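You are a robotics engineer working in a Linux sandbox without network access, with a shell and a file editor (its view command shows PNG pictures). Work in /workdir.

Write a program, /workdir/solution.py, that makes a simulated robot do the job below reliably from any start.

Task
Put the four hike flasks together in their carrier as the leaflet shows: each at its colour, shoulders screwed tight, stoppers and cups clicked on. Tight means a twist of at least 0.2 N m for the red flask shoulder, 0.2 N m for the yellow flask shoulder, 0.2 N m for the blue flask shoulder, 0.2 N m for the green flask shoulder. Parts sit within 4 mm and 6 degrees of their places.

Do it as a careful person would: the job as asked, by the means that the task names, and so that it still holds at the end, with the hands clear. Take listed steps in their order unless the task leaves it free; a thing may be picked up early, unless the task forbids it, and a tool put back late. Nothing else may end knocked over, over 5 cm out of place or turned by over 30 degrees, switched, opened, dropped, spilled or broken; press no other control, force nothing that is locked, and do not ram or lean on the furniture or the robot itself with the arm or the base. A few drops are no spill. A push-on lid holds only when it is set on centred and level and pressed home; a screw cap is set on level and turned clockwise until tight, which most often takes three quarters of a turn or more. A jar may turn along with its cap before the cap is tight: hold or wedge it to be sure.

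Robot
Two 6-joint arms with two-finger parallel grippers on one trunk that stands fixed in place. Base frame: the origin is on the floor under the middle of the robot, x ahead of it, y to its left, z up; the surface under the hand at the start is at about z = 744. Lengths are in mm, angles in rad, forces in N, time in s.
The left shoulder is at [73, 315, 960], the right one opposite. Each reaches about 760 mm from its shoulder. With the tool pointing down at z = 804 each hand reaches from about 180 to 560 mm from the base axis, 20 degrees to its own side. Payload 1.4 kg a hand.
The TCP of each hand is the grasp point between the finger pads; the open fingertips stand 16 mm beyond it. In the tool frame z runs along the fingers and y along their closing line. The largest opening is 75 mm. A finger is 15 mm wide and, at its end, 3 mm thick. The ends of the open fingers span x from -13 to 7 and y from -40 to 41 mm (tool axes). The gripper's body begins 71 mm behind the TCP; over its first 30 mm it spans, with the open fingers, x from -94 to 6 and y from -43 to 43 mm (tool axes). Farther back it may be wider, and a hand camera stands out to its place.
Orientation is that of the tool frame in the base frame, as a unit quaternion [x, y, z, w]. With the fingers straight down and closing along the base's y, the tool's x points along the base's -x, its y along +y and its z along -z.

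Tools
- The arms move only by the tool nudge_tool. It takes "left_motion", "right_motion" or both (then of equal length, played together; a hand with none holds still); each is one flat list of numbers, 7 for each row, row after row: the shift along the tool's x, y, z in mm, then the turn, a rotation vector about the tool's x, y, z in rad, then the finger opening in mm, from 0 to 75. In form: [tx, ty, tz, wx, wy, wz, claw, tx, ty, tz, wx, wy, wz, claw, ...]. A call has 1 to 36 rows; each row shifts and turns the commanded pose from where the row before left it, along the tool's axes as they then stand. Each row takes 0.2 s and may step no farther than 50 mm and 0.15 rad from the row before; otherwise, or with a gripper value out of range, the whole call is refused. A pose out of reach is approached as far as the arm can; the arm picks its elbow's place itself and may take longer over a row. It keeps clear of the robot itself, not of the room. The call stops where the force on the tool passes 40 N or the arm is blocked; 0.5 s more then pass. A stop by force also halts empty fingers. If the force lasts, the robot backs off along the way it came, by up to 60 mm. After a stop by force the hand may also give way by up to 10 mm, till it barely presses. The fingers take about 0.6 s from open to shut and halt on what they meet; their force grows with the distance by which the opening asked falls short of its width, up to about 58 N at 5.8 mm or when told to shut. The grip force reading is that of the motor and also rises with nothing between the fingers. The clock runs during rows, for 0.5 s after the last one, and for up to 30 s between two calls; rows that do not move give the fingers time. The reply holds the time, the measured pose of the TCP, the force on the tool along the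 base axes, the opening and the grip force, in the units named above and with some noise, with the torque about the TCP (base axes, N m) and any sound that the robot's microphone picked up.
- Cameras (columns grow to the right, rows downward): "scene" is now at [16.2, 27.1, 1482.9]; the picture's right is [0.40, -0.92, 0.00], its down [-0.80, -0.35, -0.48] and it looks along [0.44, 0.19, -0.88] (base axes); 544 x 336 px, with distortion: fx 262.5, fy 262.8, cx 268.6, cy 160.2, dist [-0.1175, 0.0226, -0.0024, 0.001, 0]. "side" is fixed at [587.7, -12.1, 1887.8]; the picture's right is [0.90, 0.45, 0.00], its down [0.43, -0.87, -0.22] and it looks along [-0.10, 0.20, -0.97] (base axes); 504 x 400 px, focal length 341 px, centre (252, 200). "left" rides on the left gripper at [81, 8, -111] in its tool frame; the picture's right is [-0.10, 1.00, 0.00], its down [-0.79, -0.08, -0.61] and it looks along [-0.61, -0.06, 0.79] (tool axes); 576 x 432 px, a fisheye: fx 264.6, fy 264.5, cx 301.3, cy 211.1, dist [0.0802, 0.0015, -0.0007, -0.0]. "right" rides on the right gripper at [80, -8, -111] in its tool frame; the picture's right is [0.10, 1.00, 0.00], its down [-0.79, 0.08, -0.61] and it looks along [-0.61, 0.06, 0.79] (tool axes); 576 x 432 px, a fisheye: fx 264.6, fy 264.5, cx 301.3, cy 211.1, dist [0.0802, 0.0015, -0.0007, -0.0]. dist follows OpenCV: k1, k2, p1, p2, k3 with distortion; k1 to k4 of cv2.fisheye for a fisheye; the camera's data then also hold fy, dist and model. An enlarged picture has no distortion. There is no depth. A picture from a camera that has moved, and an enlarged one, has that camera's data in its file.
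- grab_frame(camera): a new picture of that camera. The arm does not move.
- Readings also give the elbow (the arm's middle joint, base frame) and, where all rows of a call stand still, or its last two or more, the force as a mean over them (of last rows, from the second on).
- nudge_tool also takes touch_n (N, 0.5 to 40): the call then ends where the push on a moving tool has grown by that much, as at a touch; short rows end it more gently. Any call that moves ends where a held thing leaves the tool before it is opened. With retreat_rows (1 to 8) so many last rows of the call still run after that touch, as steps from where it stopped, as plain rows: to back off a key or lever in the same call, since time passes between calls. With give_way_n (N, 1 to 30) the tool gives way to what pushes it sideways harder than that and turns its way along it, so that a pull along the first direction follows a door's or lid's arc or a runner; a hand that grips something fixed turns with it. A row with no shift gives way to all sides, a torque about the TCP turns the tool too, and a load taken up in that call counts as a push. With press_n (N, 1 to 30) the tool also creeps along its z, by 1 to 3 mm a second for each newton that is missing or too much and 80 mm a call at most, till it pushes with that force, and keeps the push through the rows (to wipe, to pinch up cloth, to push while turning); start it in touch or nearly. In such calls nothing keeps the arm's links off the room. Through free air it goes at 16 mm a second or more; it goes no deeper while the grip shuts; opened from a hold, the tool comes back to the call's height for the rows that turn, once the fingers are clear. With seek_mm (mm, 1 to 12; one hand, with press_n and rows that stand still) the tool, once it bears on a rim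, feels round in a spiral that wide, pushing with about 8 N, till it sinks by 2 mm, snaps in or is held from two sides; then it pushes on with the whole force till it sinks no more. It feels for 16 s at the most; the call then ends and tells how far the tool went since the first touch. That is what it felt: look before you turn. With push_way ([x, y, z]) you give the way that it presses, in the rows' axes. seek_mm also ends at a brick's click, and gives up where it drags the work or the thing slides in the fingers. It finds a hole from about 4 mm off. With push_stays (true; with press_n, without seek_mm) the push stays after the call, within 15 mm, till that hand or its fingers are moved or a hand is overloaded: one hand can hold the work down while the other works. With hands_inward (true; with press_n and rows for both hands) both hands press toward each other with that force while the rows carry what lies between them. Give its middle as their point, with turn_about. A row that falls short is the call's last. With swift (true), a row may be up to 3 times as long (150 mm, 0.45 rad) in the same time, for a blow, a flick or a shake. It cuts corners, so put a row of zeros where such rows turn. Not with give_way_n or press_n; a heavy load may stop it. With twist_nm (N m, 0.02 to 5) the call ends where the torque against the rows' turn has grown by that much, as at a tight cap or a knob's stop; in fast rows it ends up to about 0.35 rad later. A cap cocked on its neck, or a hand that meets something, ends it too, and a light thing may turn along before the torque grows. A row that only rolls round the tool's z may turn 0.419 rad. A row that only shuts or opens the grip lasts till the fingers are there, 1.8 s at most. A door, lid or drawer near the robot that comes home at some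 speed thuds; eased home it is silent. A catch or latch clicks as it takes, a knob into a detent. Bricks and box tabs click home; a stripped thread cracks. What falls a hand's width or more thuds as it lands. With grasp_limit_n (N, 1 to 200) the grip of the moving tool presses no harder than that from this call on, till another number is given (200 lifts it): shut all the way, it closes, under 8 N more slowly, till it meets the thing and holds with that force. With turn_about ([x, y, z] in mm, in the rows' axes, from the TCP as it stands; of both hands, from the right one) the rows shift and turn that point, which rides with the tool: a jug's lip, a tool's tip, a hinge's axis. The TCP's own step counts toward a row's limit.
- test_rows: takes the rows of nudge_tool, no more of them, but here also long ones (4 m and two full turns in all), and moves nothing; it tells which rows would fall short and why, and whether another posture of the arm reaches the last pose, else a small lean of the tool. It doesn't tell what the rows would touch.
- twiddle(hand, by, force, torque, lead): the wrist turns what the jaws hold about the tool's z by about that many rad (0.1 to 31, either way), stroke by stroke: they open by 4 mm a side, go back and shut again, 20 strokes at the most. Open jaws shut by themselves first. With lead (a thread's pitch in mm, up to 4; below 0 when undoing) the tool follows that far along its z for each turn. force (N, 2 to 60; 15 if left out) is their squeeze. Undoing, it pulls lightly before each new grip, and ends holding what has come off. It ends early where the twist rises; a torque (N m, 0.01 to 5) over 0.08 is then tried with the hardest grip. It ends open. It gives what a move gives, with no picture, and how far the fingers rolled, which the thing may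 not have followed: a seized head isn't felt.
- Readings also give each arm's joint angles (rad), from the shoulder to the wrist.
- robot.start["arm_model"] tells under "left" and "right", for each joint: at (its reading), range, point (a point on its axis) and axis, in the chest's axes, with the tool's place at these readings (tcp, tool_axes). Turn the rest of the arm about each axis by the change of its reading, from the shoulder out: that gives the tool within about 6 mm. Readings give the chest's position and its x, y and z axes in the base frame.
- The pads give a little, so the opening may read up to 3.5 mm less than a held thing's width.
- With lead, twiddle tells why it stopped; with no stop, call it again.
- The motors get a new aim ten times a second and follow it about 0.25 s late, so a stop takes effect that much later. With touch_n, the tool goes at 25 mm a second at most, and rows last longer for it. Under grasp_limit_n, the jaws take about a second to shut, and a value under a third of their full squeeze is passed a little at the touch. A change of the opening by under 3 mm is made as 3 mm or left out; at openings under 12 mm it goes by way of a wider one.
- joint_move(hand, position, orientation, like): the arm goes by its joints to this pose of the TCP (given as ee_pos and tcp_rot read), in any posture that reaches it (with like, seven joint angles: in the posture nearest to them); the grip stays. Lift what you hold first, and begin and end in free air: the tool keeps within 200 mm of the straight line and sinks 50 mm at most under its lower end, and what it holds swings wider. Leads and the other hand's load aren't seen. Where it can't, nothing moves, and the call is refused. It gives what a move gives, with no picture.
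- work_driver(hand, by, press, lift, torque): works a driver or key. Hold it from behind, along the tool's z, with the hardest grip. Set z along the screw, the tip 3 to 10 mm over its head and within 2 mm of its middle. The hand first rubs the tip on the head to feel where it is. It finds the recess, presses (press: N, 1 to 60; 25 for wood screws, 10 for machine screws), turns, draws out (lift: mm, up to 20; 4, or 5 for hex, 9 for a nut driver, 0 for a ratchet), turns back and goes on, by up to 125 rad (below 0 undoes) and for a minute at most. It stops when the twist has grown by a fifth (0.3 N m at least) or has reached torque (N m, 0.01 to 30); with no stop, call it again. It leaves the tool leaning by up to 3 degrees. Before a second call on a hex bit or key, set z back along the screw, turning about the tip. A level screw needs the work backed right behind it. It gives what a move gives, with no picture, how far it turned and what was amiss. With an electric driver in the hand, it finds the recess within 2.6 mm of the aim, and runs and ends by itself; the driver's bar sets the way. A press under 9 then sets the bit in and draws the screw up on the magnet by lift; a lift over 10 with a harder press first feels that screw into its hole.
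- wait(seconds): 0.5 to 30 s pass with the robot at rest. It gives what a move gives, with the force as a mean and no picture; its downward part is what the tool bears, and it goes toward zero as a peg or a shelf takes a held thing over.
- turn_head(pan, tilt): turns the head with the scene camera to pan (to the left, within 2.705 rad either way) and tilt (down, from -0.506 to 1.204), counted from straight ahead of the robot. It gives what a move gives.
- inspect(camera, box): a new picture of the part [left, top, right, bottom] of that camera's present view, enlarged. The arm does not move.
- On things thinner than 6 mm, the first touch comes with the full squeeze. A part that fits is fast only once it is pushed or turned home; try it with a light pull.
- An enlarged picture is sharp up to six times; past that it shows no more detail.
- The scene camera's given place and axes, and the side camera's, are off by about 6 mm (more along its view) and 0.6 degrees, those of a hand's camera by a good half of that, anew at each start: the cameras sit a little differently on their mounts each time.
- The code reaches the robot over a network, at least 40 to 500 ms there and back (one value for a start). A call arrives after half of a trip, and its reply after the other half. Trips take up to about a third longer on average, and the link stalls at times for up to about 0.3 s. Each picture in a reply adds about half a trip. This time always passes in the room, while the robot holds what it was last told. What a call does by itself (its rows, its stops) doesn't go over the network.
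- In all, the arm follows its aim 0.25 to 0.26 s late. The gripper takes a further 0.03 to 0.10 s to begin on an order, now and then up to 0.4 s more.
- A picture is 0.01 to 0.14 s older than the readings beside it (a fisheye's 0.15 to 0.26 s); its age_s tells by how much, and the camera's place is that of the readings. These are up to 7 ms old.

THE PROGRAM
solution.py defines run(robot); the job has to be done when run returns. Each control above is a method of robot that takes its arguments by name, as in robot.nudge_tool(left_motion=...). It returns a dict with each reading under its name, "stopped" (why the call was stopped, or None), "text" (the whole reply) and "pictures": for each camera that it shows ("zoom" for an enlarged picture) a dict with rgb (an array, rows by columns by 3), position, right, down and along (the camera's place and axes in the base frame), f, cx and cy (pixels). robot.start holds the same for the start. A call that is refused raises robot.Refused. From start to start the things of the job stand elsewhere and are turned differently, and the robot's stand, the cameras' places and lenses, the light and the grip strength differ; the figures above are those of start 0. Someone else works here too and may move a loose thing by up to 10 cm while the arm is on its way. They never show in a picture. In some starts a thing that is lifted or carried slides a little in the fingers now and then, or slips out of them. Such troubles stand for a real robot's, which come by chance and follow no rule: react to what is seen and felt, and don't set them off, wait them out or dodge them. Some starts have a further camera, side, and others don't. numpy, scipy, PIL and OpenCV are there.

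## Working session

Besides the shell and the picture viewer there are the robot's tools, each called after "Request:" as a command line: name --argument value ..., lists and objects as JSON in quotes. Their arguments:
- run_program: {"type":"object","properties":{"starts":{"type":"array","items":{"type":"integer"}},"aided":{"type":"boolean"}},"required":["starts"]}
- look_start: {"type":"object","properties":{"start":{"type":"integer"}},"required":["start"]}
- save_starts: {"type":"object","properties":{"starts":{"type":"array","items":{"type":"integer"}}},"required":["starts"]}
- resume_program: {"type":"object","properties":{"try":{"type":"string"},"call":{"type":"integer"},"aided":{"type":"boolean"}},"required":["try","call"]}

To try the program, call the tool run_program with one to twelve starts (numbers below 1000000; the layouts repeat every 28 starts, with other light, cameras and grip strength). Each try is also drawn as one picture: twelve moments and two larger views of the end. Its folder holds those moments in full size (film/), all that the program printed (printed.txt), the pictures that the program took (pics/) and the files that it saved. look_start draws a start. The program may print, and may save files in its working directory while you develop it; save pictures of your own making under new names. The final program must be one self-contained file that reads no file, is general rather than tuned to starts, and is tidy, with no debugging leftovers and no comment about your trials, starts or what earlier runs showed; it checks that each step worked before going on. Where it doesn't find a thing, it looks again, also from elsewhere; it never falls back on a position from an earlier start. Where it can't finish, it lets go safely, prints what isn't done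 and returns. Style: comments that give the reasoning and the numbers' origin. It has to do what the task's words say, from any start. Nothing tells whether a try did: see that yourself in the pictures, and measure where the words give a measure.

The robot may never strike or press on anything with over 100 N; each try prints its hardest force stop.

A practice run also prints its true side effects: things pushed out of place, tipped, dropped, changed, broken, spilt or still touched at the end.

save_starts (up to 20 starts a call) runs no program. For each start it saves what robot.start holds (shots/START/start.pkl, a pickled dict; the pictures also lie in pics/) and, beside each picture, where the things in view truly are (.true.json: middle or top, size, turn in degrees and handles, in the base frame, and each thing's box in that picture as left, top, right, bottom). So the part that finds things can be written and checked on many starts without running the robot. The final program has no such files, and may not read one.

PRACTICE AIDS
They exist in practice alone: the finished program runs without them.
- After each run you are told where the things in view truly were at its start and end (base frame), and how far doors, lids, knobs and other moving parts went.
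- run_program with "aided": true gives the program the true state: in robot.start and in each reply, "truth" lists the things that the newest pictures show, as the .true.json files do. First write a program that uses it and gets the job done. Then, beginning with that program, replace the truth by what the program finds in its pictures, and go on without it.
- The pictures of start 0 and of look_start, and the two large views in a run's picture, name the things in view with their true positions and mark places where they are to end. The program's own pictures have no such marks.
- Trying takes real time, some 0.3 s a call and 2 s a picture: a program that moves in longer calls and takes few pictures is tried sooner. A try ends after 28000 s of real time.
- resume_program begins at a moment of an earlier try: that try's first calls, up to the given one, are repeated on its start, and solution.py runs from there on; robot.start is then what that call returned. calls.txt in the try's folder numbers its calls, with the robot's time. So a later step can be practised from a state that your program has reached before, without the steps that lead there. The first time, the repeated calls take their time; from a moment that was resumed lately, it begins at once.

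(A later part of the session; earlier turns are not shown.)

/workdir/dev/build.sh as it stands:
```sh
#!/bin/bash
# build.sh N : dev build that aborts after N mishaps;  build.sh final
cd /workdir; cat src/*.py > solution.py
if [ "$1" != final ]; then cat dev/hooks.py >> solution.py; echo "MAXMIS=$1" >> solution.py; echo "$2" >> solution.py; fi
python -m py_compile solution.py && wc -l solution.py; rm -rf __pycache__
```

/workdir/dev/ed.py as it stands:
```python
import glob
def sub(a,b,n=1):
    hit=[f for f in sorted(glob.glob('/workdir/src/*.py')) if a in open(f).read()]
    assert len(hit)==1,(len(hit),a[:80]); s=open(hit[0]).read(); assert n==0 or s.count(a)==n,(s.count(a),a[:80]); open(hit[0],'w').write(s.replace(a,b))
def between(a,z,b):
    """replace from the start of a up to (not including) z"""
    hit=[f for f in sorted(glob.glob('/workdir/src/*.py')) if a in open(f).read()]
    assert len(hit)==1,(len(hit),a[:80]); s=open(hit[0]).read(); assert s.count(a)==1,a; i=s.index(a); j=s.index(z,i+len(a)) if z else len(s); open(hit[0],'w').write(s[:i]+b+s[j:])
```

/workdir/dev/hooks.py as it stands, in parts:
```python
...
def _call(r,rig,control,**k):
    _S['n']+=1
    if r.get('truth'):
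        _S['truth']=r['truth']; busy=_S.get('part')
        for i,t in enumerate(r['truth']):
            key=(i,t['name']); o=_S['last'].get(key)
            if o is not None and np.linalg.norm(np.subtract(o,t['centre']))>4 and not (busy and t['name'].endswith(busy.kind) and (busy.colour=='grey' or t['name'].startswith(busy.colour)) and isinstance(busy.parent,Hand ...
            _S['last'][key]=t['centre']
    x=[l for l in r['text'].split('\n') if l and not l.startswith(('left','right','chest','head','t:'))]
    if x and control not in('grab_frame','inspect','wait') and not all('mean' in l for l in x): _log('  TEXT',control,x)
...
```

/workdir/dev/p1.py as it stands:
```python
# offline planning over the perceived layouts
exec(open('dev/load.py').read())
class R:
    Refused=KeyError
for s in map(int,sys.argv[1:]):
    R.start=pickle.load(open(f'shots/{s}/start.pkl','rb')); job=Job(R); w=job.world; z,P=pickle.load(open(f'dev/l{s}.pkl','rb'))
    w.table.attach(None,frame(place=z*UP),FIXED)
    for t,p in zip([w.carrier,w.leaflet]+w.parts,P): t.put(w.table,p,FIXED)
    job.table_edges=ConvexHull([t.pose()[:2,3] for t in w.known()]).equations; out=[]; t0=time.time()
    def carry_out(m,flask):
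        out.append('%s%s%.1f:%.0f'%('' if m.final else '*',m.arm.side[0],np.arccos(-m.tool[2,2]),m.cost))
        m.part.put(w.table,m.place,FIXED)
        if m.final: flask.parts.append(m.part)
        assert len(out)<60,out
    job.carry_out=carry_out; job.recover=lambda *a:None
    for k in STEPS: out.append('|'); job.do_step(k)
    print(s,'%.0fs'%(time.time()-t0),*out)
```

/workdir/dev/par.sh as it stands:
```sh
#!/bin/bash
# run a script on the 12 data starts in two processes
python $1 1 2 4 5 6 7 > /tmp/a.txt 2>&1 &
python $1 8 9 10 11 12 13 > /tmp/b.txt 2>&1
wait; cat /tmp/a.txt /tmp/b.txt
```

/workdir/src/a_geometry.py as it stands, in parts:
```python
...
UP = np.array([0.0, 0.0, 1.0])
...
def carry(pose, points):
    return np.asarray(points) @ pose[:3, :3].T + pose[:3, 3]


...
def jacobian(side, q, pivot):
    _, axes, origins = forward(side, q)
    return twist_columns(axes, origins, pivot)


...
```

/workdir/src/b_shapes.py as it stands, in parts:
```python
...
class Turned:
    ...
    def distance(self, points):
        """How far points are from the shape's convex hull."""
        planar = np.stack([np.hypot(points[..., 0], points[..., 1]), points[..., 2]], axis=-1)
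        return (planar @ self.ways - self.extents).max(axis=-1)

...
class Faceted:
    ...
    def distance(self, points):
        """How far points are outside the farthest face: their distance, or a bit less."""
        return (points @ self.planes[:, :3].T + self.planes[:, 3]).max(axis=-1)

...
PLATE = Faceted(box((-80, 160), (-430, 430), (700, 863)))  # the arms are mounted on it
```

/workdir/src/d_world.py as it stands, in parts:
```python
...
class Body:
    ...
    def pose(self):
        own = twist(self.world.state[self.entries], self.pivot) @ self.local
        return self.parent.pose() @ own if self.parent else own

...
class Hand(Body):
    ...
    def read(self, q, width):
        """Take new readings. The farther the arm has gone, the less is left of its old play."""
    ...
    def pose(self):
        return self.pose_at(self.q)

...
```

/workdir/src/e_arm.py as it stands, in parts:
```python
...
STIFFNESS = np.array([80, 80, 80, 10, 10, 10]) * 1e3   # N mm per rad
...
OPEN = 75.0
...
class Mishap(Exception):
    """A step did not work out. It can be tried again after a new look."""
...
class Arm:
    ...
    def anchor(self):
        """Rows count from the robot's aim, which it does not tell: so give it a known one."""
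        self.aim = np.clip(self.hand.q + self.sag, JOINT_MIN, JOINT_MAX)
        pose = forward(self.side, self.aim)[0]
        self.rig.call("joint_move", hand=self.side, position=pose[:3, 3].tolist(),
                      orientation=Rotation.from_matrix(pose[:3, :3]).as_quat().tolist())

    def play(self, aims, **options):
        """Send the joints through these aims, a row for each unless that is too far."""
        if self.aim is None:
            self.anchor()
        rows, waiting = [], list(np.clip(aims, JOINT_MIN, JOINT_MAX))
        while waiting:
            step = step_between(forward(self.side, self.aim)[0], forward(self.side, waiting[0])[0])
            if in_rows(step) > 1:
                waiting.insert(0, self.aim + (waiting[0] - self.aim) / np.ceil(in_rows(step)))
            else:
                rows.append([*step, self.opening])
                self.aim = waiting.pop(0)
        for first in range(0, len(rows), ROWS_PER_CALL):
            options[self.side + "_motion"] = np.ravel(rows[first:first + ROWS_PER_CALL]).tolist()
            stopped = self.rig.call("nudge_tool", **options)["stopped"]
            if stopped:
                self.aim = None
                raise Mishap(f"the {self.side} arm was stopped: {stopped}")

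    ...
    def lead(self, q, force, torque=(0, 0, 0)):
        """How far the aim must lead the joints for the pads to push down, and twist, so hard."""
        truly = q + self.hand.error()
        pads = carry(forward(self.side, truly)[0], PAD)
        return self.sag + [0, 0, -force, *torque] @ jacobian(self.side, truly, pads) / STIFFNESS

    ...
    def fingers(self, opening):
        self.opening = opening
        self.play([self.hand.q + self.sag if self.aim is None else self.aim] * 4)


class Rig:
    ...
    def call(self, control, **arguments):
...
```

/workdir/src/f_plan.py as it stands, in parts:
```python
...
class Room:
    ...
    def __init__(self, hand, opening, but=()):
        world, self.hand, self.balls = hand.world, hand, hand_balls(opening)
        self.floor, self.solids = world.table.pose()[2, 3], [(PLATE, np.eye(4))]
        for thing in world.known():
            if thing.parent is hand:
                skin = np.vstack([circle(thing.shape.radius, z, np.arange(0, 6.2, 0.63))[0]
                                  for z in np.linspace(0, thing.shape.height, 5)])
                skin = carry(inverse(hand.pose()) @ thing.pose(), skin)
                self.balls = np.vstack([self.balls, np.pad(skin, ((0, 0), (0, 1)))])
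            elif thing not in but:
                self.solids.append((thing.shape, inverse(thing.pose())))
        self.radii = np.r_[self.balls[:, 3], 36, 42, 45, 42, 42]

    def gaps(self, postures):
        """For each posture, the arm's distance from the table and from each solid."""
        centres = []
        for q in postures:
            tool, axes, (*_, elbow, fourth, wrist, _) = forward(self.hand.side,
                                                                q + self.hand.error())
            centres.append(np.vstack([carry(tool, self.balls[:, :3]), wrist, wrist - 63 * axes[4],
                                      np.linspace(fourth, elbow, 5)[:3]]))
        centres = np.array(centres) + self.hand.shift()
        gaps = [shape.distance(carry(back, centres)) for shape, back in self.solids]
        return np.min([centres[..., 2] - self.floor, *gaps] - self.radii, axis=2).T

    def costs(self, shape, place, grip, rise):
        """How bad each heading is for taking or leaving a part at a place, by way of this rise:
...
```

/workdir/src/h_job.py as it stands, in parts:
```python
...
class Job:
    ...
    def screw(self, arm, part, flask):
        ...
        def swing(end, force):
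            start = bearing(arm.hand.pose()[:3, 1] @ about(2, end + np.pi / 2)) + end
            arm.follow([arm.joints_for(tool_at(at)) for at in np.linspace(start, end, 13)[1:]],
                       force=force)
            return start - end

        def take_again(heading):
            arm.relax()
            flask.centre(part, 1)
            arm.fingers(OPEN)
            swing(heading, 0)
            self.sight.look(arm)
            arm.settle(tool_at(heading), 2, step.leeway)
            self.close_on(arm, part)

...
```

```bash
cd /workdir; tail -8 runs/026_start7/log.txt | cut -c1-170; for s in 3 10; do echo == $s; grep -E " twist | rel [0-9]" runs/026_start$s/log.txt | head -20 | paste - - | cut -c1-170; done; grep -h Trying runs/026*/log.txt | cut -d' ' -f2- | sort | uniq -c
```

```text
95/233   look 5/5 red shoulder est[228. 448. 757.] err[1.5 1.8 1.5] tilt 0.0/0
97/240   settle x2 [-0.4  0.9  1.2] [-2. -0. -3. -2. -2. -1.]
104/259 Trying again, as the left hand does not get to [228. 445. 759.].
108/265 MOVE red shoulder -> red left tilt 0.2 cost 4.9 real 344
111/267   look 5/5 red shoulder est[228. 448. 757.] err[1.5 1.5 1.6] tilt 0.0/0
117/284 Trying again, as the left hand does not get to [228. 440. 815.].
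121/289 MOVE red shoulder -> red left tilt 0.2 cost 4.9 real 358
121/289 Trying again, as the robot refused joint_move: it found no way there; nothing moved.
== 3
167/437    rel 359.0 case 109.0 0 carrier [477.0, 232.0, 760.0] -96.0 0 [0.8, 0.0, 0.4] [-0.05, -0.04, -0.01]	167/437 twist -0.01 0.002
170/442    rel 359.0 case 109.0 0 carrier [477.0, 232.0, 760.0] -96.0 0 [-0.8, 0.1, 0.7] [-0.04, -0.06, -0.02]	170/442 twist -0.02 -0.0
173/447    rel 359.0 case 109.0 0 carrier [477.0, 232.0, 760.0] -96.0 0 [0.4, 1.4, 0.7] [-0.05, -0.03, -0.07]	173/447 twist -0.08 -0.0
176/452    rel 359.0 case 109.0 0 carrier [477.0, 232.0, 760.0] -96.0 0 [1.7, 0.4, 1.9] [-0.02, 0.0, -0.03]	176/452 twist -0.03 -0.0
179/457    rel 359.0 case 109.0 0 carrier [477.0, 232.0, 760.0] -96.0 0 [-1.2, 0.0, 1.3] [-0.01, 0.0, -0.03]	179/457 twist -0.03 -0.0
182/462    rel 359.0 case 109.0 0 carrier [477.0, 232.0, 760.0] -96.0 0 [1.5, 1.6, 0.6] [-0.02, 0.02, -0.04]	182/462 twist -0.05 0.002
185/467    rel 359.0 case 109.0 0 carrier [477.0, 232.0, 760.0] -96.0 0 [1.2, 1.0, 2.0] [-0.06, 0.01, -0.05]	185/467 twist -0.05 -0.0
188/472    rel 359.0 case 109.0 0 carrier [477.0, 232.0, 760.0] -96.0 0 [1.0, 0.9, 1.9] [-0.02, 0.08, -0.05]	188/472 twist -0.05 -0.0
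191/477    rel 359.0 case 109.0 0 carrier [477.0, 232.0, 760.0] -96.0 0 [1.1, 1.2, 1.8] [-0.07, 0.07, -0.03]	191/477 twist -0.03 0.0
194/482    rel 359.0 case 109.0 0 carrier [477.0, 232.0, 760.0] -96.0 0 [2.0, 1.7, 1.8] [0.01, 0.08, -0.04]	194/482 twist -0.05 0.0
== 10
220/561    rel 23.0 case -90.0 1 carrier [594.0, 191.0, 757.0] -92.0 0 [7.3, 0.8, 3.4] [0.06, 0.07, 0.01]	220/561 twist 0.01 -0.002
223/566    rel 23.0 case -90.0 0 carrier [594.0, 191.0, 757.0] -92.0 0 [-3.5, -0.2, 1.3] [0.04, -0.07, -0.02]	223/566 twist -0.02 0.001
226/571    rel 23.0 case -90.0 0 carrier [594.0, 191.0, 757.0] -92.0 0 [2.0, 1.5, 2.8] [0.07, 0.05, -0.03]	226/571 twist -0.04 -0.002
229/576    rel 23.0 case -90.0 0 carrier [594.0, 191.0, 757.0] -92.0 0 [1.0, -0.2, 1.7] [0.06, 0.06, -0.01]	229/576 twist -0.01 0.002
232/581    rel 23.0 case -90.0 0 carrier [594.0, 191.0, 757.0] -92.0 0 [0.5, -0.3, 2.6] [0.01, 0.09, 0.03]	232/581 twist 0.03 -0.002
235/586    rel 23.0 case -90.0 0 carrier [594.0, 191.0, 757.0] -92.0 0 [1.0, 0.0, 2.3] [-0.03, 0.04, -0.02]	235/586 twist -0.02 0.0
238/592    rel 23.0 case -90.0 0 carrier [594.0, 191.0, 757.0] -92.0 0 [4.4, 0.2, 2.8] [-0.04, 0.13, -0.03]	238/592 twist -0.03 0.0
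241/597    rel 23.0 case -90.0 0 carrier [594.0, 191.0, 757.0] -92.0 0 [-2.8, 0.7, 0.2] [0.0, -0.14, -0.02]	241/597 twist -0.02 -0.0
244/602    rel 23.0 case -90.0 1 carrier [594.0, 191.0, 757.0] -92.0 0 [0.1, 0.9, 1.8] [0.02, 0.03, -0.02]	244/602 twist -0.02 -0.0
247/607    rel 23.0 case -90.0 0 carrier [594.0, 191.0, 757.0] -92.0 0 [3.9, 0.2, 1.8] [-0.01, 0.02, -0.02]	247/607 twist -0.02 0.0
      1 Trying again, as the left hand does not get to [228. 440. 815.].
      1 Trying again, as the left hand does not get to [228. 445. 759.].
      1 Trying again, as the left hand does not get to [535. 190. 881.].
      1 Trying again, as the left hand does not get to [586. 383. 877.].
      1 Trying again, as the left hand does not get to [600. 308. 880.].
      1 Trying again, as the left hand does not get to [601. 307. 880.].
     10 Trying again, as the red shoulder does not get tight.
      1 Trying again, as the red shoulder is no longer where it was.
      1 Trying again, as the robot refused joint_move: it found no way there; nothing moved.
```

```bash
cd /workdir && grep -B3 -A3 -E "does not get to|no longer" runs/026_start{5,6,10,3}/log.txt | cut -c6-170 | head -50; sed -n '92,122p' runs/026_start7/calls.txt | cut -c1-120
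```

```text
026_start5/log.txt-787/1718    rel 327.0 case 81.0 1 carrier [587.0, 303.0, 759.0] 72.0 0 [-2.4, 1.2, 1.0] [-0.11, -0.12, 0.01]
026_start5/log.txt-787/1718 twist 0.01 -0.002
026_start5/log.txt-791/1725   look 12/12 red shoulder est[538. 193. 880.] err[-0.8  1.1  0.7] tilt 0.0/0
026_start5/log.txt:801/1752 Trying again, as the left hand does not get to [535. 190. 881.].
026_start5/log.txt-804/1758 MOVE red shoulder -> red left tilt 0.4 cost 5.0 real 2143
026_start5/log.txt-807/1762   look 8/10 red shoulder est[539. 194. 879.] err[ 0.1  1.8 -0.4] tilt 0.1/0
026_start5/log.txt-808/1766   settle x1 [-2.3 -0.3 -7.5] [  3.  -8. -10.   3.   3.  -1.]

026_start6/log.txt-96/230 MOVE red shoulder -> red left tilt 0.5 cost 7.1 real 307
026_start6/log.txt-98/236   TRUE MOVE (9, 'red flask shoulder') [326.0, 528.0, 755.0] -> [360.0, 564.0, 755.0] 0
026_start6/log.txt-99/236   look 8/9 red shoulder:0.07GONE red shoulder est[324. 530. 757.] err[-35.9 -34.5   1.8] tilt 0.0/0
026_start6/log.txt:99/236 Trying again, as the red shoulder is no longer where it was.
026_start6/log.txt-102/242 MOVE red shoulder -> red left tilt 0.5 cost 7.1 real 315
026_start6/log.txt-105/245   look 5/5 red shoulder est[360. 566. 757.] err[-0.1  2.2  1.7] tilt 0.0/0
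026_start6/log.txt-107/252   settle x2 [-0.5 -0.2  0. ] [-1. -2. -5. -2. -0. -1.]

026_start6/log.txt-570/1247   closed 58.5 pad in part [-1.4 -1.6 11.8] red shoulder est[592. 385. 875.] err[-1.9  1.6 -0.7] tilt 0.3/0
026_start6/log.txt-571/1252 stroke 25.8 0 0 0 [ 3.2 -5.4]
026_start6/log.txt-575/1259   look 5/7 red shoulder est[592. 383. 876.] err[-1.1  0.2  1.1] tilt 0.1/0
026_start6/log.txt:585/1286 Trying again, as the left hand does not get to [586. 383. 877.].
026_start6/log.txt-588/1292 MOVE red shoulder -> red left tilt 0.6 cost 6.3 real 1508
026_start6/log.txt-591/1295   look 5/6 red shoulder est[593. 384. 874.] err[ 0.4  0.6 -1. ] tilt 0.1/0
026_start6/log.txt-592/1299   settle x1 [-2.2  0.4 -5.8] [-1. -5. -8.  1.  1.  0.]

026_start10/log.txt-394/908    rel 16.0 case 41.0 0 carrier [593.0, 191.0, 757.0] -92.0 0 [3.6, 0.4, 4.3] [0.09, 0.07, 0.06]
026_start10/log.txt-394/908 twist 0.06 -0.0
026_start10/log.txt-398/915   look 8/9 red shoulder est[604. 311. 879.] err[-3.8 -0.9  1.7] tilt 0.0/0
026_start10/log.txt:408/942 Trying again, as the left hand does not get to [600. 308. 880.].
026_start10/log.txt-411/948 MOVE red shoulder -> red left tilt 0.5 cost 6.0 real 1076
026_start10/log.txt-414/952   look 7/8 red shoulder est[605. 312. 878.] err[-3.2  0.4  1.4] tilt 0.0/0
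026_start10/log.txt-415/956   settle x1 [-0.3 -0.2 -1.9] [ 1. -7.  6. -7. -1.  0.]

026_start10/log.txt-1202/2649    rel 16.0 case -33.0 1 carrier [593.0, 191.0, 757.0] -92.0 0 [3.7, 0.3, 0.6] [-0.06, -0.1, -0.05]
026_start10/log.txt-1202/2649 twist -0.05 0.0
026_start10/log.txt-1206/2656   look 9/9 red shoulder est[605. 310. 879.] err[-3.2  0.1  1.7] tilt 0.0/0
026_start10/log.txt:1216/2683 Trying again, as the left hand does not get to [601. 307. 880.].
92 225.6 s grab_frame
93 227.3 s joint_move
94 232.9 s nudge_tool
95 233.1 s grab_frame
96 237.0 s nudge_tool
97 240.5 s nudge_tool
98 241.3 s nudge_tool
99 244.8 s nudge_tool
100 245.6 s nudge_tool
101 249.1 s nudge_tool
102 252.5 s nudge_tool
103 256.0 s nudge_tool
104 259.4 s nudge_tool
105 260.3 s joint_move
106 261.7 s nudge_tool
107 263.2 s nudge_tool
108 265.0 s nudge_tool
109 266.4 s joint_move
110 267.2 s nudge_tool
111 267.4 s grab_frame
112 271.2 s nudge_tool
113 272.4 s nudge_tool
114 273.3 s nudge_tool
115 276.8 s nudge_tool
116 280.2 s nudge_tool
117 283.7 s nudge_tool
118 284.5 s joint_move
119 286.0 s nudge_tool
120 287.4 s nudge_tool
121 288.9 s nudge_tool
```

View /workdir/runs/026_start7/film.png

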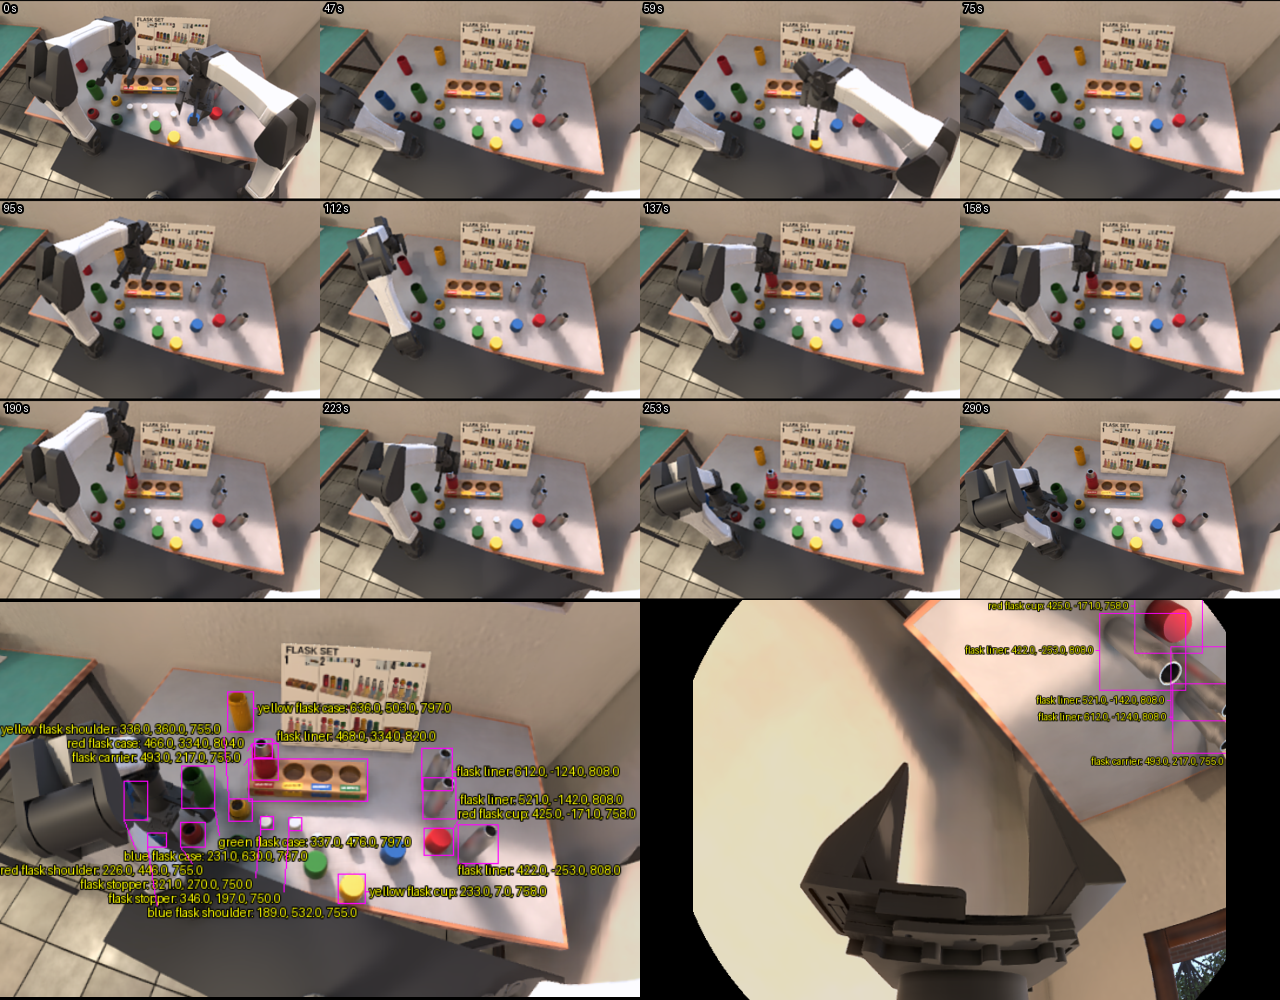

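```bash
cd /workdir && ls runs/026_start7/state* && python - <<'E'
exec(open('dev/ed.py').read())
sub('''        return self.sag + [0, 0, -force, *torque] @ jacobian(self.side, truly, pads) / STIFFNESS''','''        load = np.r_[-force * UP, np.multiply(torque, 1000)]
        return self.sag + load @ jacobian(self.side, truly, pads) / STIFFNESS''')
s=open('dev/hooks.py').read()
s=s.replace("not l.startswith(('left','right','chest','head','t:'))","not l.startswith(tuple(a+b for a in('left_','right_') for b in('ee_pos','tcp_rot','wrist_force','torque','width','grip_force','joint','elbow'))+('chest','head','t:'))")
open('dev/hooks.py','w').write(s)
E
dev/build.sh 0 "only('red'); RESUME='/workdir/runs/026_start7/state0092.pkl'; _wrap(Rig,'call',after=lambda r,g,c,**k:_log(c,len(k.get('left_motion',[]))/7,r['stopped'],(g.arms[1].hand.q*100).round(),Room(g.arms[1].hand,75).gaps([g.arms[1].hand.q])[0,:2],r['text'][-900:] if _S['n'] in (98,) else ''))"
```

```text
runs/026_start7/state0043.pkl
runs/026_start7/state0066.pkl
runs/026_start7/state0092.pkl
runs/026_start7/state0108.pkl
runs/026_start7/state0121.pkl
1852 solution.py
```

Request:
resume_program --try "026_start7" --call 92 --aided true

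```text
start 7: the program ran to its end; ended at 259 s after 12 calls; force stops 0; side effects: none; picture: runs/027_start7/film.png
truly, at the start (base frame, mm): flask carrier middle [493.0, 217.0, 755.0], turned -73.0 degrees; red flask case middle [485.0, 675.0, 797.0], turned -114.0 degrees; flask liner middle [521.0, -142.0, 808.0], turned -121.0 degrees; yellow flask case middle [636.0, 503.0, 797.0], turned -18.0 degrees; flask liner middle [516.0, -8.0, 808.0], turned 175.0 degrees; blue flask case middle [231.0, 630.0, 797.0], turned 52.0 degrees; flask liner middle [612.0, -124.0, 808.0], turned 137.0 degrees; green flask case middle [337.0, 476.0, 797.0], turned -37.0 degrees; flask liner middle [422.0, -253.0, 808.0], turned -71.0 degrees; red flask shoulder middle [226.0, 446.0, 755.0], turned -164.0 degrees; flask stopper middle [321.0, 270.0, 750.0], turned -93.0 degrees; red flask cup middle [425.0, -171.0, 758.0], turned 1.0 degrees; yellow flask shoulder middle [336.0, 360.0, 755.0], turned 175.0 degrees; flask stopper middle [346.0, 197.0, 750.0], turned -102.0 degrees; yellow flask cup middle [233.0, 7.0, 758.0], turned -146.0 degrees; blue flask shoulder middle [189.0, 532.0, 755.0], turned -77.0 degrees
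truly, at the end (base frame, mm): flask carrier middle [493.0, 217.0, 755.0], turned -73.0 degrees; red flask case middle [466.0, 334.0, 804.0], turned -143.0 degrees; flask liner middle [521.0, -142.0, 808.0], turned -121.0 degrees; yellow flask case middle [636.0, 503.0, 797.0], turned -18.0 degrees; flask liner middle [468.0, 334.0, 820.0], turned -141.0 degrees; blue flask case middle [231.0, 630.0, 797.0], turned 52.0 degrees; flask liner middle [612.0, -124.0, 808.0], turned 137.0 degrees; green flask case middle [337.0, 476.0, 797.0], turned -37.0 degrees; flask liner middle [422.0, -253.0, 808.0], turned -71.0 degrees; red flask shoulder middle [226.0, 446.0, 755.0], turned -164.0 degrees; flask stopper middle [321.0, 270.0, 750.0], turned -93.0 degrees; red flask cup middle [425.0, -171.0, 758.0], turned 1.0 degrees; yellow flask shoulder middle [336.0, 360.0, 755.0], turned 175.0 degrees; flask stopper middle [346.0, 197.0, 750.0], turned -102.0 degrees; yellow flask cup middle [233.0, 7.0, 758.0], turned -146.0 degrees; blue flask shoulder middle [189.0, 532.0, 755.0], turned -77.0 degrees
too many mishaps
[2] mishaps 1 real 195
```

```bash
cd /workdir && cut -c1-330 runs/027_start7/log.txt | grep -vE "^(left_|right_|chest|head)"
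```

```text
92/226 MOVE red shoulder -> red left tilt 0.2 cost 4.9 real 174
93/227 joint_move 0.0 None [  7.  10. 199.  44.  -5.  -6.] [179.9 133.3] 
94/232   TEXT nudge_tool ['left_mean force: [0.84, -0.49, 3.02]', 'right_mean force: [-4.47, 4.25, -4.93]', "left joints allow a turn about the tool's z of: [3.142, -0.524]"]
94/232 nudge_tool 25.0 None [ 73.   1. 251.  47. -14. -89.] [62.4 11.2] 
95/232 grab_frame 0.0 None [ 73.   1. 251.  47. -14. -89.] [62.4 11.2] 
95/232   look 5/5 red shoulder est[228. 448. 757.] err[1.6 1.6 1.5] tilt 0.0/0
96/236   TEXT nudge_tool ["left joints allow a turn about the tool's z of: [3.142, -0.524]"]
96/236 nudge_tool 14.0 None [ 75.   1. 250.  48. -15. -89.] [63.1  9. ] 
97/240   TEXT nudge_tool ["left joints allow a turn about the tool's z of: [3.142, -0.524]"]
97/240 nudge_tool 14.0 None [ 75.   1. 251.  49. -15. -89.] [62.5  6.6] 
97/240   settle x2 [0.5 1.7 0.7] [-2. -3. -2. -2. -1.  0.]
98/241   TEXT nudge_tool ["left hand out of reach, approached as far as the arm can: row 2 (row 2: the arm would meet the robot's body; short by 5.0 mm and 0.0 rad)", "left joints allow a turn about the tool's z of: [3.142, -0.175]"]
98/241 nudge_tool 10.0 None [ 75.   2. 251.  48. -14. -89.] [61.4  7.4] 9, 443.6, 814.2]
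left hand out of reach, approached as far as the arm can: row 2 (row 2: the arm would meet the robot's body; short by 5.0 mm and 0.0 rad)
left joints allow a turn about the tool's z of: [3.142, -0.175]
99/244   TEXT nudge_tool ["left joints allow a turn about the tool's z of: [3.142, -0.524]"]
99/244 nudge_tool 14.0 None [ 75.   3. 251.  47. -14. -89.] [58.8  9.2] 
100/245   TEXT nudge_tool ["left hand out of reach, approached as far as the arm can: row 1 (row 1: the arm would meet the robot's body; short by 15.0 mm and 0.052 rad)", "left joints allow a turn about the tool's z of: [3.142, -0.175]"]
100/245 nudge_tool 14.0 None [ 75.   3. 251.  46. -14. -89.] [58.5  8.6] 
101/249   TEXT nudge_tool ["left joints allow a turn about the tool's z of: [3.142, -0.524]"]
101/249 nudge_tool 14.0 None [ 76.   6. 250.  47. -13. -86.] [52.8  5.4] 
102/252   TEXT nudge_tool ["left joints allow a turn about the tool's z of: [3.142, -0.524]"]
102/252 nudge_tool 14.0 None [ 76.   7. 249.  48. -13. -86.] [52.2  6.2] 
103/256   TEXT nudge_tool ["left joints allow a turn about the tool's z of: [3.142, -0.524]"]
103/256 nudge_tool 14.0 None [ 77.   7. 249.  48. -13. -87.] [52.   5.9] 
104/259   TEXT nudge_tool ["left joints allow a turn about the tool's z of: [3.142, -0.524]"]
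104/259 nudge_tool 14.0 None [ 76.   7. 249.  48. -14. -87.] [52.5  6.1] 
104/259 Trying again, as the left hand does not get to [228. 445. 759.].
```

```bash
cd /workdir && python - <<'E'
exec(open('dev/ed.py').read())
sub('''            stopped = self.rig.call("nudge_tool", **options)["stopped"]
            if stopped:
                self.aim = None
                raise Mishap(f"the {self.side} arm was stopped: {stopped}")''','''            reply = self.rig.call("nudge_tool", **options)
            if reply["stopped"] or "would meet" in reply["text"]:
                self.aim = None
                raise Mishap(f"the {self.side} arm was stopped ({reply['stopped'] or 'near itself'})")''')
sub('''        gaps = [shape.distance(carry(back, centres)) for shape, back in self.solids]
        return np.min([centres[..., 2] - self.floor, *gaps] - self.radii, axis=2).T''','''        gaps = [shape.distance(carry(back, centres)) for shape, back in self.solids]
        # The robot keeps off its plate by its readings, which are up to 15 mm off at the camera.
        gaps += [centres[..., 2] - self.floor, PLATE.distance(centres) - 15]
        return np.min(gaps - self.radii, axis=2).T''')
sub("self.floor, self.solids = world.table.pose()[2, 3], [(PLATE, np.eye(4))]","self.floor, self.solids = world.table.pose()[2, 3], []")
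sub("the arm's distance from the table and from each solid","the arm's distance from each solid, the table and the plate")
sub('''            arm.fingers(OPEN)
            swing(heading, 0)
''','''            arm.fingers(OPEN)
            arm.anchor()
            swing(heading, 0)
''')
E
dev/par.sh dev/p1.py | cut -d'|' -f1,2,4,6;  dev/build.sh 0 "only('red'); _wrap(Job,'twist_on',after=_tw); _wrap(Job,'tighten',after=lambda r,*a: r or print('Trying: not tight'))"
```

```text
1 20s | l0.5:1 l0.5:1 l0.5:2 l0.7:5 | l0.4:6 l0.5:8 l0.5:9 l0.6:11 | l0.5:2 l0.6:3 l0.7:4 *r0.5:7 l0.5:2
2 25s | l0.5:1 l0.6:1 l0.7:3 l1.0:8 | l0.4:7 l0.5:7 l0.5:8 l0.6:12 | l0.5:2 l0.5:2 l0.5:3 l0.6:3
4 19s | l0.5:1 l0.5:1 l0.6:2 l0.8:6 | l0.4:6 l0.4:7 l0.4:7 l0.5:8 | l0.5:2 l0.5:2 l0.5:2 l0.5:3
5 20s | l0.5:1 l0.7:2 l0.6:2 l0.9:6 | l0.4:6 l0.4:7 l0.5:9 l0.6:11 | l0.5:2 l0.5:2 l0.6:3 l0.7:4
6 20s | l0.5:1 l0.6:1 l0.6:2 l0.8:5 | l0.5:8 l0.5:9 l0.5:9 l0.6:10 | l0.6:3 l0.6:3 l0.6:4 l0.6:4
7 22s | l0.5:1 l0.6:1 l0.5:1 l0.7:2 | l0.3:6 l0.3:7 l0.2:7 l0.5:9 | l0.4:1 l0.6:2 l0.5:2 l0.4:3
8 14s | l0.5:1 l0.5:1 l0.5:1 l0.7:3 | l0.3:5 l0.4:6 l0.3:7 l0.5:8 | l0.5:2 l0.5:2 l0.5:2 l0.6:4
9 18s | l0.5:1 l0.7:2 l0.9:4 *l1.2:8 l0.5:2 | l0.5:7 l0.5:7 l0.4:8 l0.5:8 | l0.5:2 l0.5:2 l0.5:3 l0.6:3
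10 26s | l0.6:1 l0.6:1 l0.6:2 l0.9:6 | l0.6:8 l0.5:9 l0.6:10 l0.6:12 | l0.6:3 l0.7:4 l0.6:4 l0.9:7
11 26s | l0.5:1 l0.5:1 l0.7:4 l1.0:7 | l0.5:7 l0.5:8 l0.5:9 l0.6:10 | l0.5:3 l0.6:3 l0.6:3 l0.6:4
12 32s | l0.5:1 l0.6:1 l0.7:3 *l1.1:7 r0.6:2 | l0.5:7 l0.5:8 l0.6:10 l0.7:12 | l0.6:3 l0.6:3 r0.7:3 l0.6:3
13 23s | l0.5:1 l0.5:1 l0.5:2 *l1.1:7 l0.5:1 | l0.3:5 l0.3:7 l0.4:7 l0.5:8 | l0.4:2 l0.4:2 l0.5:2 l0.6:3
1855 solution.py
```

Request:
run_program --starts '[7,5,10,3]' --aided true

```text
start 7: the program ran to its end; ended at 516 s after 206 calls; force stops 0; side effects: none; picture: runs/028_start7/film.png
truly, at the start (base frame, mm): flask carrier middle [493.0, 217.0, 755.0], turned -73.0 degrees; red flask case middle [485.0, 675.0, 797.0], turned -114.0 degrees; flask liner middle [521.0, -142.0, 808.0], turned -121.0 degrees; yellow flask case middle [636.0, 503.0, 797.0], turned -18.0 degrees; flask liner middle [516.0, -8.0, 808.0], turned 175.0 degrees; blue flask case middle [231.0, 630.0, 797.0], turned 52.0 degrees; flask liner middle [612.0, -124.0, 808.0], turned 137.0 degrees; green flask case middle [337.0, 476.0, 797.0], turned -37.0 degrees; flask liner middle [422.0, -253.0, 808.0], turned -71.0 degrees; red flask shoulder middle [226.0, 446.0, 755.0], turned -164.0 degrees; flask stopper middle [321.0, 270.0, 750.0], turned -93.0 degrees; red flask cup middle [425.0, -171.0, 758.0], turned 1.0 degrees; yellow flask shoulder middle [336.0, 360.0, 755.0], turned 175.0 degrees; flask stopper middle [346.0, 197.0, 750.0], turned -102.0 degrees; yellow flask cup middle [233.0, 7.0, 758.0], turned -146.0 degrees; blue flask shoulder middle [189.0, 532.0, 755.0], turned -77.0 degrees
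truly, at the end (base frame, mm): flask carrier middle [493.0, 217.0, 755.0], turned -73.0 degrees; red flask case middle [467.0, 336.0, 804.0], turned 75.0 degrees; flask liner middle [521.0, -142.0, 808.0], turned -121.0 degrees; yellow flask case middle [636.0, 503.0, 797.0], turned -18.0 degrees; flask liner middle [467.0, 337.0, 820.0], turned 83.0 degrees; blue flask case middle [231.0, 630.0, 797.0], turned 52.0 degrees; flask liner middle [612.0, -124.0, 808.0], turned 137.0 degrees; green flask case middle [337.0, 476.0, 797.0], turned -37.0 degrees; flask liner middle [422.0, -253.0, 808.0], turned -71.0 degrees; red flask shoulder middle [467.0, 336.0, 875.0], turned 109.0 degrees; flask stopper middle [321.0, 270.0, 750.0], turned -93.0 degrees; red flask cup middle [425.0, -171.0, 758.0], turned 1.0 degrees; yellow flask shoulder middle [336.0, 360.0, 755.0], turned 175.0 degrees; flask stopper middle [346.0, 197.0, 750.0], turned -102.0 degrees; yellow flask cup middle [233.0, 7.0, 758.0], turned -146.0 degrees; blue flask shoulder middle [189.0, 532.0, 755.0], turned -77.0 degrees
too many mishaps
[2] mishaps 1 real 644

start 5: the program ran to its end; ended at 538 s after 223 calls; force stops 0; side effects: none; picture: runs/028_start5/film.png
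truly, at the start (base frame, mm): flask carrier middle [587.0, 303.0, 759.0], turned 72.0 degrees; red flask case middle [470.0, 572.0, 801.0], turned -8.0 degrees; flask liner middle [516.0, -152.0, 812.0], turned 174.0 degrees; yellow flask case middle [614.0, 540.0, 801.0], turned -147.0 degrees; flask liner middle [477.0, 7.0, 812.0], turned -3.0 degrees; blue flask case middle [568.0, 652.0, 801.0], turned 88.0 degrees; flask liner middle [444.0, -76.0, 812.0], turned -176.0 degrees; green flask case middle [527.0, 790.0, 801.0], turned -39.0 degrees; flask liner middle [697.0, -3.0, 812.0], turned 15.0 degrees; red flask shoulder middle [356.0, 546.0, 759.0], turned -27.0 degrees; flask stopper middle [437.0, 368.0, 754.0], turned -90.0 degrees; red flask cup middle [388.0, -162.0, 762.0], turned -114.0 degrees; yellow flask shoulder middle [366.0, 314.0, 759.0], turned 102.0 degrees; flask stopper middle [434.0, 311.0, 754.0], turned -81.0 degrees; yellow flask cup middle [358.0, -5.0, 762.0], turned -57.0 degrees; blue flask shoulder middle [373.0, 679.0, 759.0], turned -126.0 degrees
truly, at the end (base frame, mm): flask carrier middle [587.0, 303.0, 759.0], turned 72.0 degrees; red flask case middle [540.0, 193.0, 808.0], turned 170.0 degrees; flask liner middle [516.0, -152.0, 812.0], turned 174.0 degrees; yellow flask case middle [614.0, 540.0, 801.0], turned -147.0 degrees; flask liner middle [541.0, 193.0, 824.0], turned -114.0 degrees; blue flask case middle [568.0, 652.0, 801.0], turned 88.0 degrees; flask liner middle [444.0, -76.0, 812.0], turned -176.0 degrees; green flask case middle [527.0, 790.0, 801.0], turned -39.0 degrees; flask liner middle [697.0, -3.0, 812.0], turned 15.0 degrees; red flask shoulder middle [540.0, 193.0, 879.0], turned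 144.0 degrees; flask stopper middle [437.0, 368.0, 754.0], turned -90.0 degrees; red flask cup middle [388.0, -162.0, 762.0], turned -114.0 degrees; yellow flask shoulder middle [366.0, 314.0, 759.0], turned 102.0 degrees; flask stopper middle [434.0, 311.0, 754.0], turned -81.0 degrees; yellow flask cup middle [358.0, -5.0, 762.0], turned -57.0 degrees; blue flask shoulder middle [373.0, 679.0, 759.0], turned -126.0 degrees
too many mishaps
[2] mishaps 1 real 656

start 10: the program ran to its end; ended at 607 s after 253 calls; force stops 0; side effects: none; picture: runs/028_start10/film.png
truly, at the start (base frame, mm): flask carrier middle [594.0, 191.0, 757.0], turned -92.0 degrees; red flask case middle [597.0, 504.0, 799.0], turned -19.0 degrees; flask liner middle [713.0, 172.0, 810.0], turned -113.0 degrees; yellow flask case middle [560.0, 631.0, 799.0], turned 144.0 degrees; flask liner middle [579.0, -226.0, 810.0], turned 169.0 degrees; blue flask case middle [718.0, 463.0, 799.0], turned 92.0 degrees; flask liner middle [660.0, -89.0, 810.0], turned 38.0 degrees; green flask case middle [422.0, 658.0, 799.0], turned -140.0 degrees; flask liner middle [420.0, -118.0, 810.0], turned 100.0 degrees; red flask shoulder middle [368.0, 479.0, 757.0], turned -1.0 degrees; flask stopper middle [482.0, 323.0, 752.0], turned -99.0 degrees; red flask cup middle [487.0, -257.0, 760.0], turned -16.0 degrees; yellow flask shoulder middle [411.0, 258.0, 757.0], turned -75.0 degrees; flask stopper middle [454.0, 105.0, 752.0], turned -98.0 degrees; yellow flask cup middle [323.0, -77.0, 760.0], turned 10.0 degrees; blue flask shoulder middle [484.0, 525.0, 757.0], turned -95.0 degrees
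truly, at the end (base frame, mm): flask carrier middle [594.0, 191.0, 757.0], turned -92.0 degrees; red flask case middle [608.0, 312.0, 806.0], turned -175.0 degrees; flask liner middle [713.0, 172.0, 810.0], turned -113.0 degrees; yellow flask case middle [560.0, 631.0, 799.0], turned 144.0 degrees; flask liner middle [579.0, -226.0, 810.0], turned 169.0 degrees; blue flask case middle [718.0, 463.0, 799.0], turned 92.0 degrees; flask liner middle [660.0, -89.0, 810.0], turned 38.0 degrees; green flask case middle [422.0, 658.0, 799.0], turned -140.0 degrees; flask liner middle [608.0, 312.0, 822.0], turned 16.0 degrees; red flask shoulder middle [608.0, 312.0, 877.0], turned -160.0 degrees; flask stopper middle [482.0, 323.0, 752.0], turned -99.0 degrees; red flask cup middle [487.0, -257.0, 760.0], turned -16.0 degrees; yellow flask shoulder middle [411.0, 258.0, 757.0], turned -75.0 degrees; flask stopper middle [454.0, 105.0, 752.0], turned -98.0 degrees; yellow flask cup middle [323.0, -77.0, 760.0], turned 10.0 degrees; blue flask shoulder middle [484.0, 525.0, 757.0], turned -95.0 degrees
too many mishaps
[2] mishaps 1 real 722

start 3: the program ran to its end; ended at 502 s after 207 calls; force stops 0; side effects: none; picture: runs/028_start3/film.png
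truly, at the start (base frame, mm): flask carrier middle [477.0, 232.0, 760.0], turned -96.0 degrees; red flask case middle [462.0, 704.0, 802.0], turned -84.0 degrees; flask liner middle [596.0, 123.0, 813.0], turned -50.0 degrees; yellow flask case middle [606.0, 231.0, 802.0], turned -140.0 degrees; flask liner middle [517.0, -139.0, 813.0], turned -43.0 degrees; blue flask case middle [449.0, 574.0, 802.0], turned 100.0 degrees; flask liner middle [445.0, -41.0, 813.0], turned 139.0 degrees; green flask case middle [511.0, 452.0, 802.0], turned -122.0 degrees; flask liner middle [468.0, -243.0, 813.0], turned -54.0 degrees; red flask shoulder middle [354.0, 490.0, 760.0], turned -99.0 degrees; flask stopper middle [389.0, 333.0, 755.0], turned -89.0 degrees; red flask cup middle [295.0, -231.0, 763.0], turned 0.0 degrees; yellow flask shoulder middle [315.0, 302.0, 760.0], turned -166.0 degrees; flask stopper middle [307.0, 223.0, 755.0], turned -75.0 degrees; yellow flask cup middle [358.0, -88.0, 763.0], turned -93.0 degrees; blue flask shoulder middle [352.0, 588.0, 760.0], turned 4.0 degrees
truly, at the end (base frame, mm): flask carrier middle [477.0, 232.0, 760.0], turned -96.0 degrees; red flask case middle [499.0, 351.0, 809.0], turned 95.0 degrees; flask liner middle [596.0, 123.0, 813.0], turned -50.0 degrees; yellow flask case middle [606.0, 231.0, 802.0], turned -140.0 degrees; flask liner middle [517.0, -139.0, 813.0], turned -43.0 degrees; blue flask case middle [449.0, 574.0, 802.0], turned 100.0 degrees; flask liner middle [499.0, 352.0, 825.0], turned 44.0 degrees; green flask case middle [511.0, 452.0, 802.0], turned -122.0 degrees; flask liner middle [468.0, -243.0, 813.0], turned -54.0 degrees; red flask shoulder middle [499.0, 351.0, 880.0],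 turned 82.0 degrees; flask stopper middle [389.0, 333.0, 755.0], turned -89.0 degrees; red flask cup middle [295.0, -231.0, 763.0], turned 0.0 degrees; yellow flask shoulder middle [315.0, 302.0, 760.0], turned -166.0 degrees; flask stopper middle [307.0, 223.0, 755.0], turned -75.0 degrees; yellow flask cup middle [358.0, -88.0, 763.0], turned -93.0 degrees; blue flask shoulder middle [352.0, 588.0, 760.0], turned 4.0 degrees
too many mishaps
[2] mishaps 1 real 652
```

```bash
cd /workdir && sed -i "s/+('chest','head','t:'))/+('chest','head','t:','left joints','right joints','left_mean','right_mean'))/" dev/hooks.py; for s in 3 10 5 7; do echo == $s; grep -E " twist | rel [0-9]" runs/028_start$s/log.txt | cut -d' ' -f2- | sed 's/carrier \[[^]]*\] [-0-9.]* //' | head -14 | paste - - | cut -c1-170; done; grep -h Trying runs/028*/log.txt | cut -d' ' -f2- | sort | uniq -c
```

```text
== 3
   rel 346.0 case 113.0 0 0 [3.2, -1.1, 2.7] [-0.39, -0.02, 0.0]	twist 0.0 -0.001
   rel 347.0 case 112.0 1 0 [-4.0, -2.2, 0.2] [-0.34, -0.06, 0.04]	twist 0.05 -0.003
   rel 347.0 case 110.0 2 0 [-5.2, -2.1, 1.3] [-0.33, -0.11, 0.11]	twist 0.12 -0.045
   rel 347.0 case 107.0 2 0 [-2.0, -0.7, 2.2] [-0.37, -0.04, 0.04]	twist 0.04 -0.045
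   rel 346.0 case 105.0 3 0 [-1.6, -0.7, 1.4] [-0.28, -0.02, 0.09]	twist 0.09 -0.046
   rel 347.0 case 102.0 4 0 [-1.0, -1.8, 2.1] [-0.31, 0.0, 0.09]	twist 0.1 -0.047
   rel 347.0 case 100.0 5 0 [-1.8, -0.3, 2.2] [-0.44, -0.09, 0.13]	twist 0.13 -0.037
== 10
   rel 15.0 case -162.0 1 0 [-0.3, -0.3, 2.5] [-0.31, -0.03, 0.04]	twist 0.04 -0.004
   rel 15.0 case -162.0 1 0 [3.5, -0.8, 3.2] [-0.42, 0.02, 0.0]	twist 0.0 -0.006
   rel 15.0 case -165.0 3 0 [-2.5, 0.3, 1.6] [-0.36, -0.02, 0.06]	twist 0.06 -0.055
   rel 15.0 case -169.0 4 0 [-2.7, -0.5, 0.0] [-0.26, -0.07, 0.06]	twist 0.06 -0.058
   rel 15.0 case -171.0 5 0 [0.7, -1.0, 3.2] [-0.4, 0.02, 0.09]	twist 0.09 -0.047
   rel 15.0 case -173.0 6 0 [-1.1, -0.4, 3.4] [-0.52, 0.04, 0.22]	twist 0.22 -0.031
   rel 15.0 case -174.0 6 0 [3.3, 0.1, 3.4] [-0.66, 0.04, 0.19]	twist 0.19 -0.021
== 5
   rel 334.0 case -176.0 1 0 [-0.5, -0.4, 2.2] [-0.37, 0.01, 0.03]	twist 0.03 0.0
   rel 334.0 case -176.0 1 0 [4.3, -2.5, 3.7] [-0.42, 0.04, 0.01]	twist 0.02 -0.004
   rel 334.0 case -179.0 2 0 [3.5, -2.4, 3.9] [-0.41, 0.04, 0.13]	twist 0.14 -0.05
   rel 334.0 case 178.0 3 0 [0.5, -0.7, 3.8] [-0.34, 0.1, 0.04]	twist 0.04 -0.048
   rel 335.0 case 175.0 5 0 [0.5, -1.1, 3.3] [-0.42, 0.04, 0.12]	twist 0.12 -0.045
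   rel 335.0 case 173.0 5 0 [3.7, -1.3, 3.5] [-0.45, 0.03, 0.09]	twist 0.09 -0.041
   rel 334.0 case 172.0 6 0 [3.6, -1.5, 3.3] [-0.45, 0.1, 0.25]	twist 0.25 -0.029
== 7
   rel 35.0 case 92.0 0 0 [-1.0, -0.9, 0.8] [-0.29, -0.05, 0.04]	twist 0.04 0.001
   rel 35.0 case 92.0 0 0 [-0.8, -0.8, 2.7] [-0.47, -0.04, -0.05]	twist -0.05 -0.002
   rel 35.0 case 90.0 1 0 [-1.9, -2.1, 2.2] [-0.4, -0.08, 0.08]	twist 0.09 -0.042
   rel 34.0 case 88.0 1 0 [0.0, -0.7, 1.9] [-0.43, -0.02, 0.12]	twist 0.12 -0.044
   rel 35.0 case 85.0 2 0 [-0.4, -1.6, 1.5] [-0.35, -0.05, 0.06]	twist 0.07 -0.042
   rel 35.0 case 83.0 2 0 [-3.2, -0.9, 0.9] [-0.32, -0.02, 0.07]	twist 0.07 -0.04
   rel 34.0 case 81.0 3 0 [3.5, -1.3, 3.8] [-0.37, 0.0, 0.06]	twist 0.06 -0.042
      4 Trying: not tight
```

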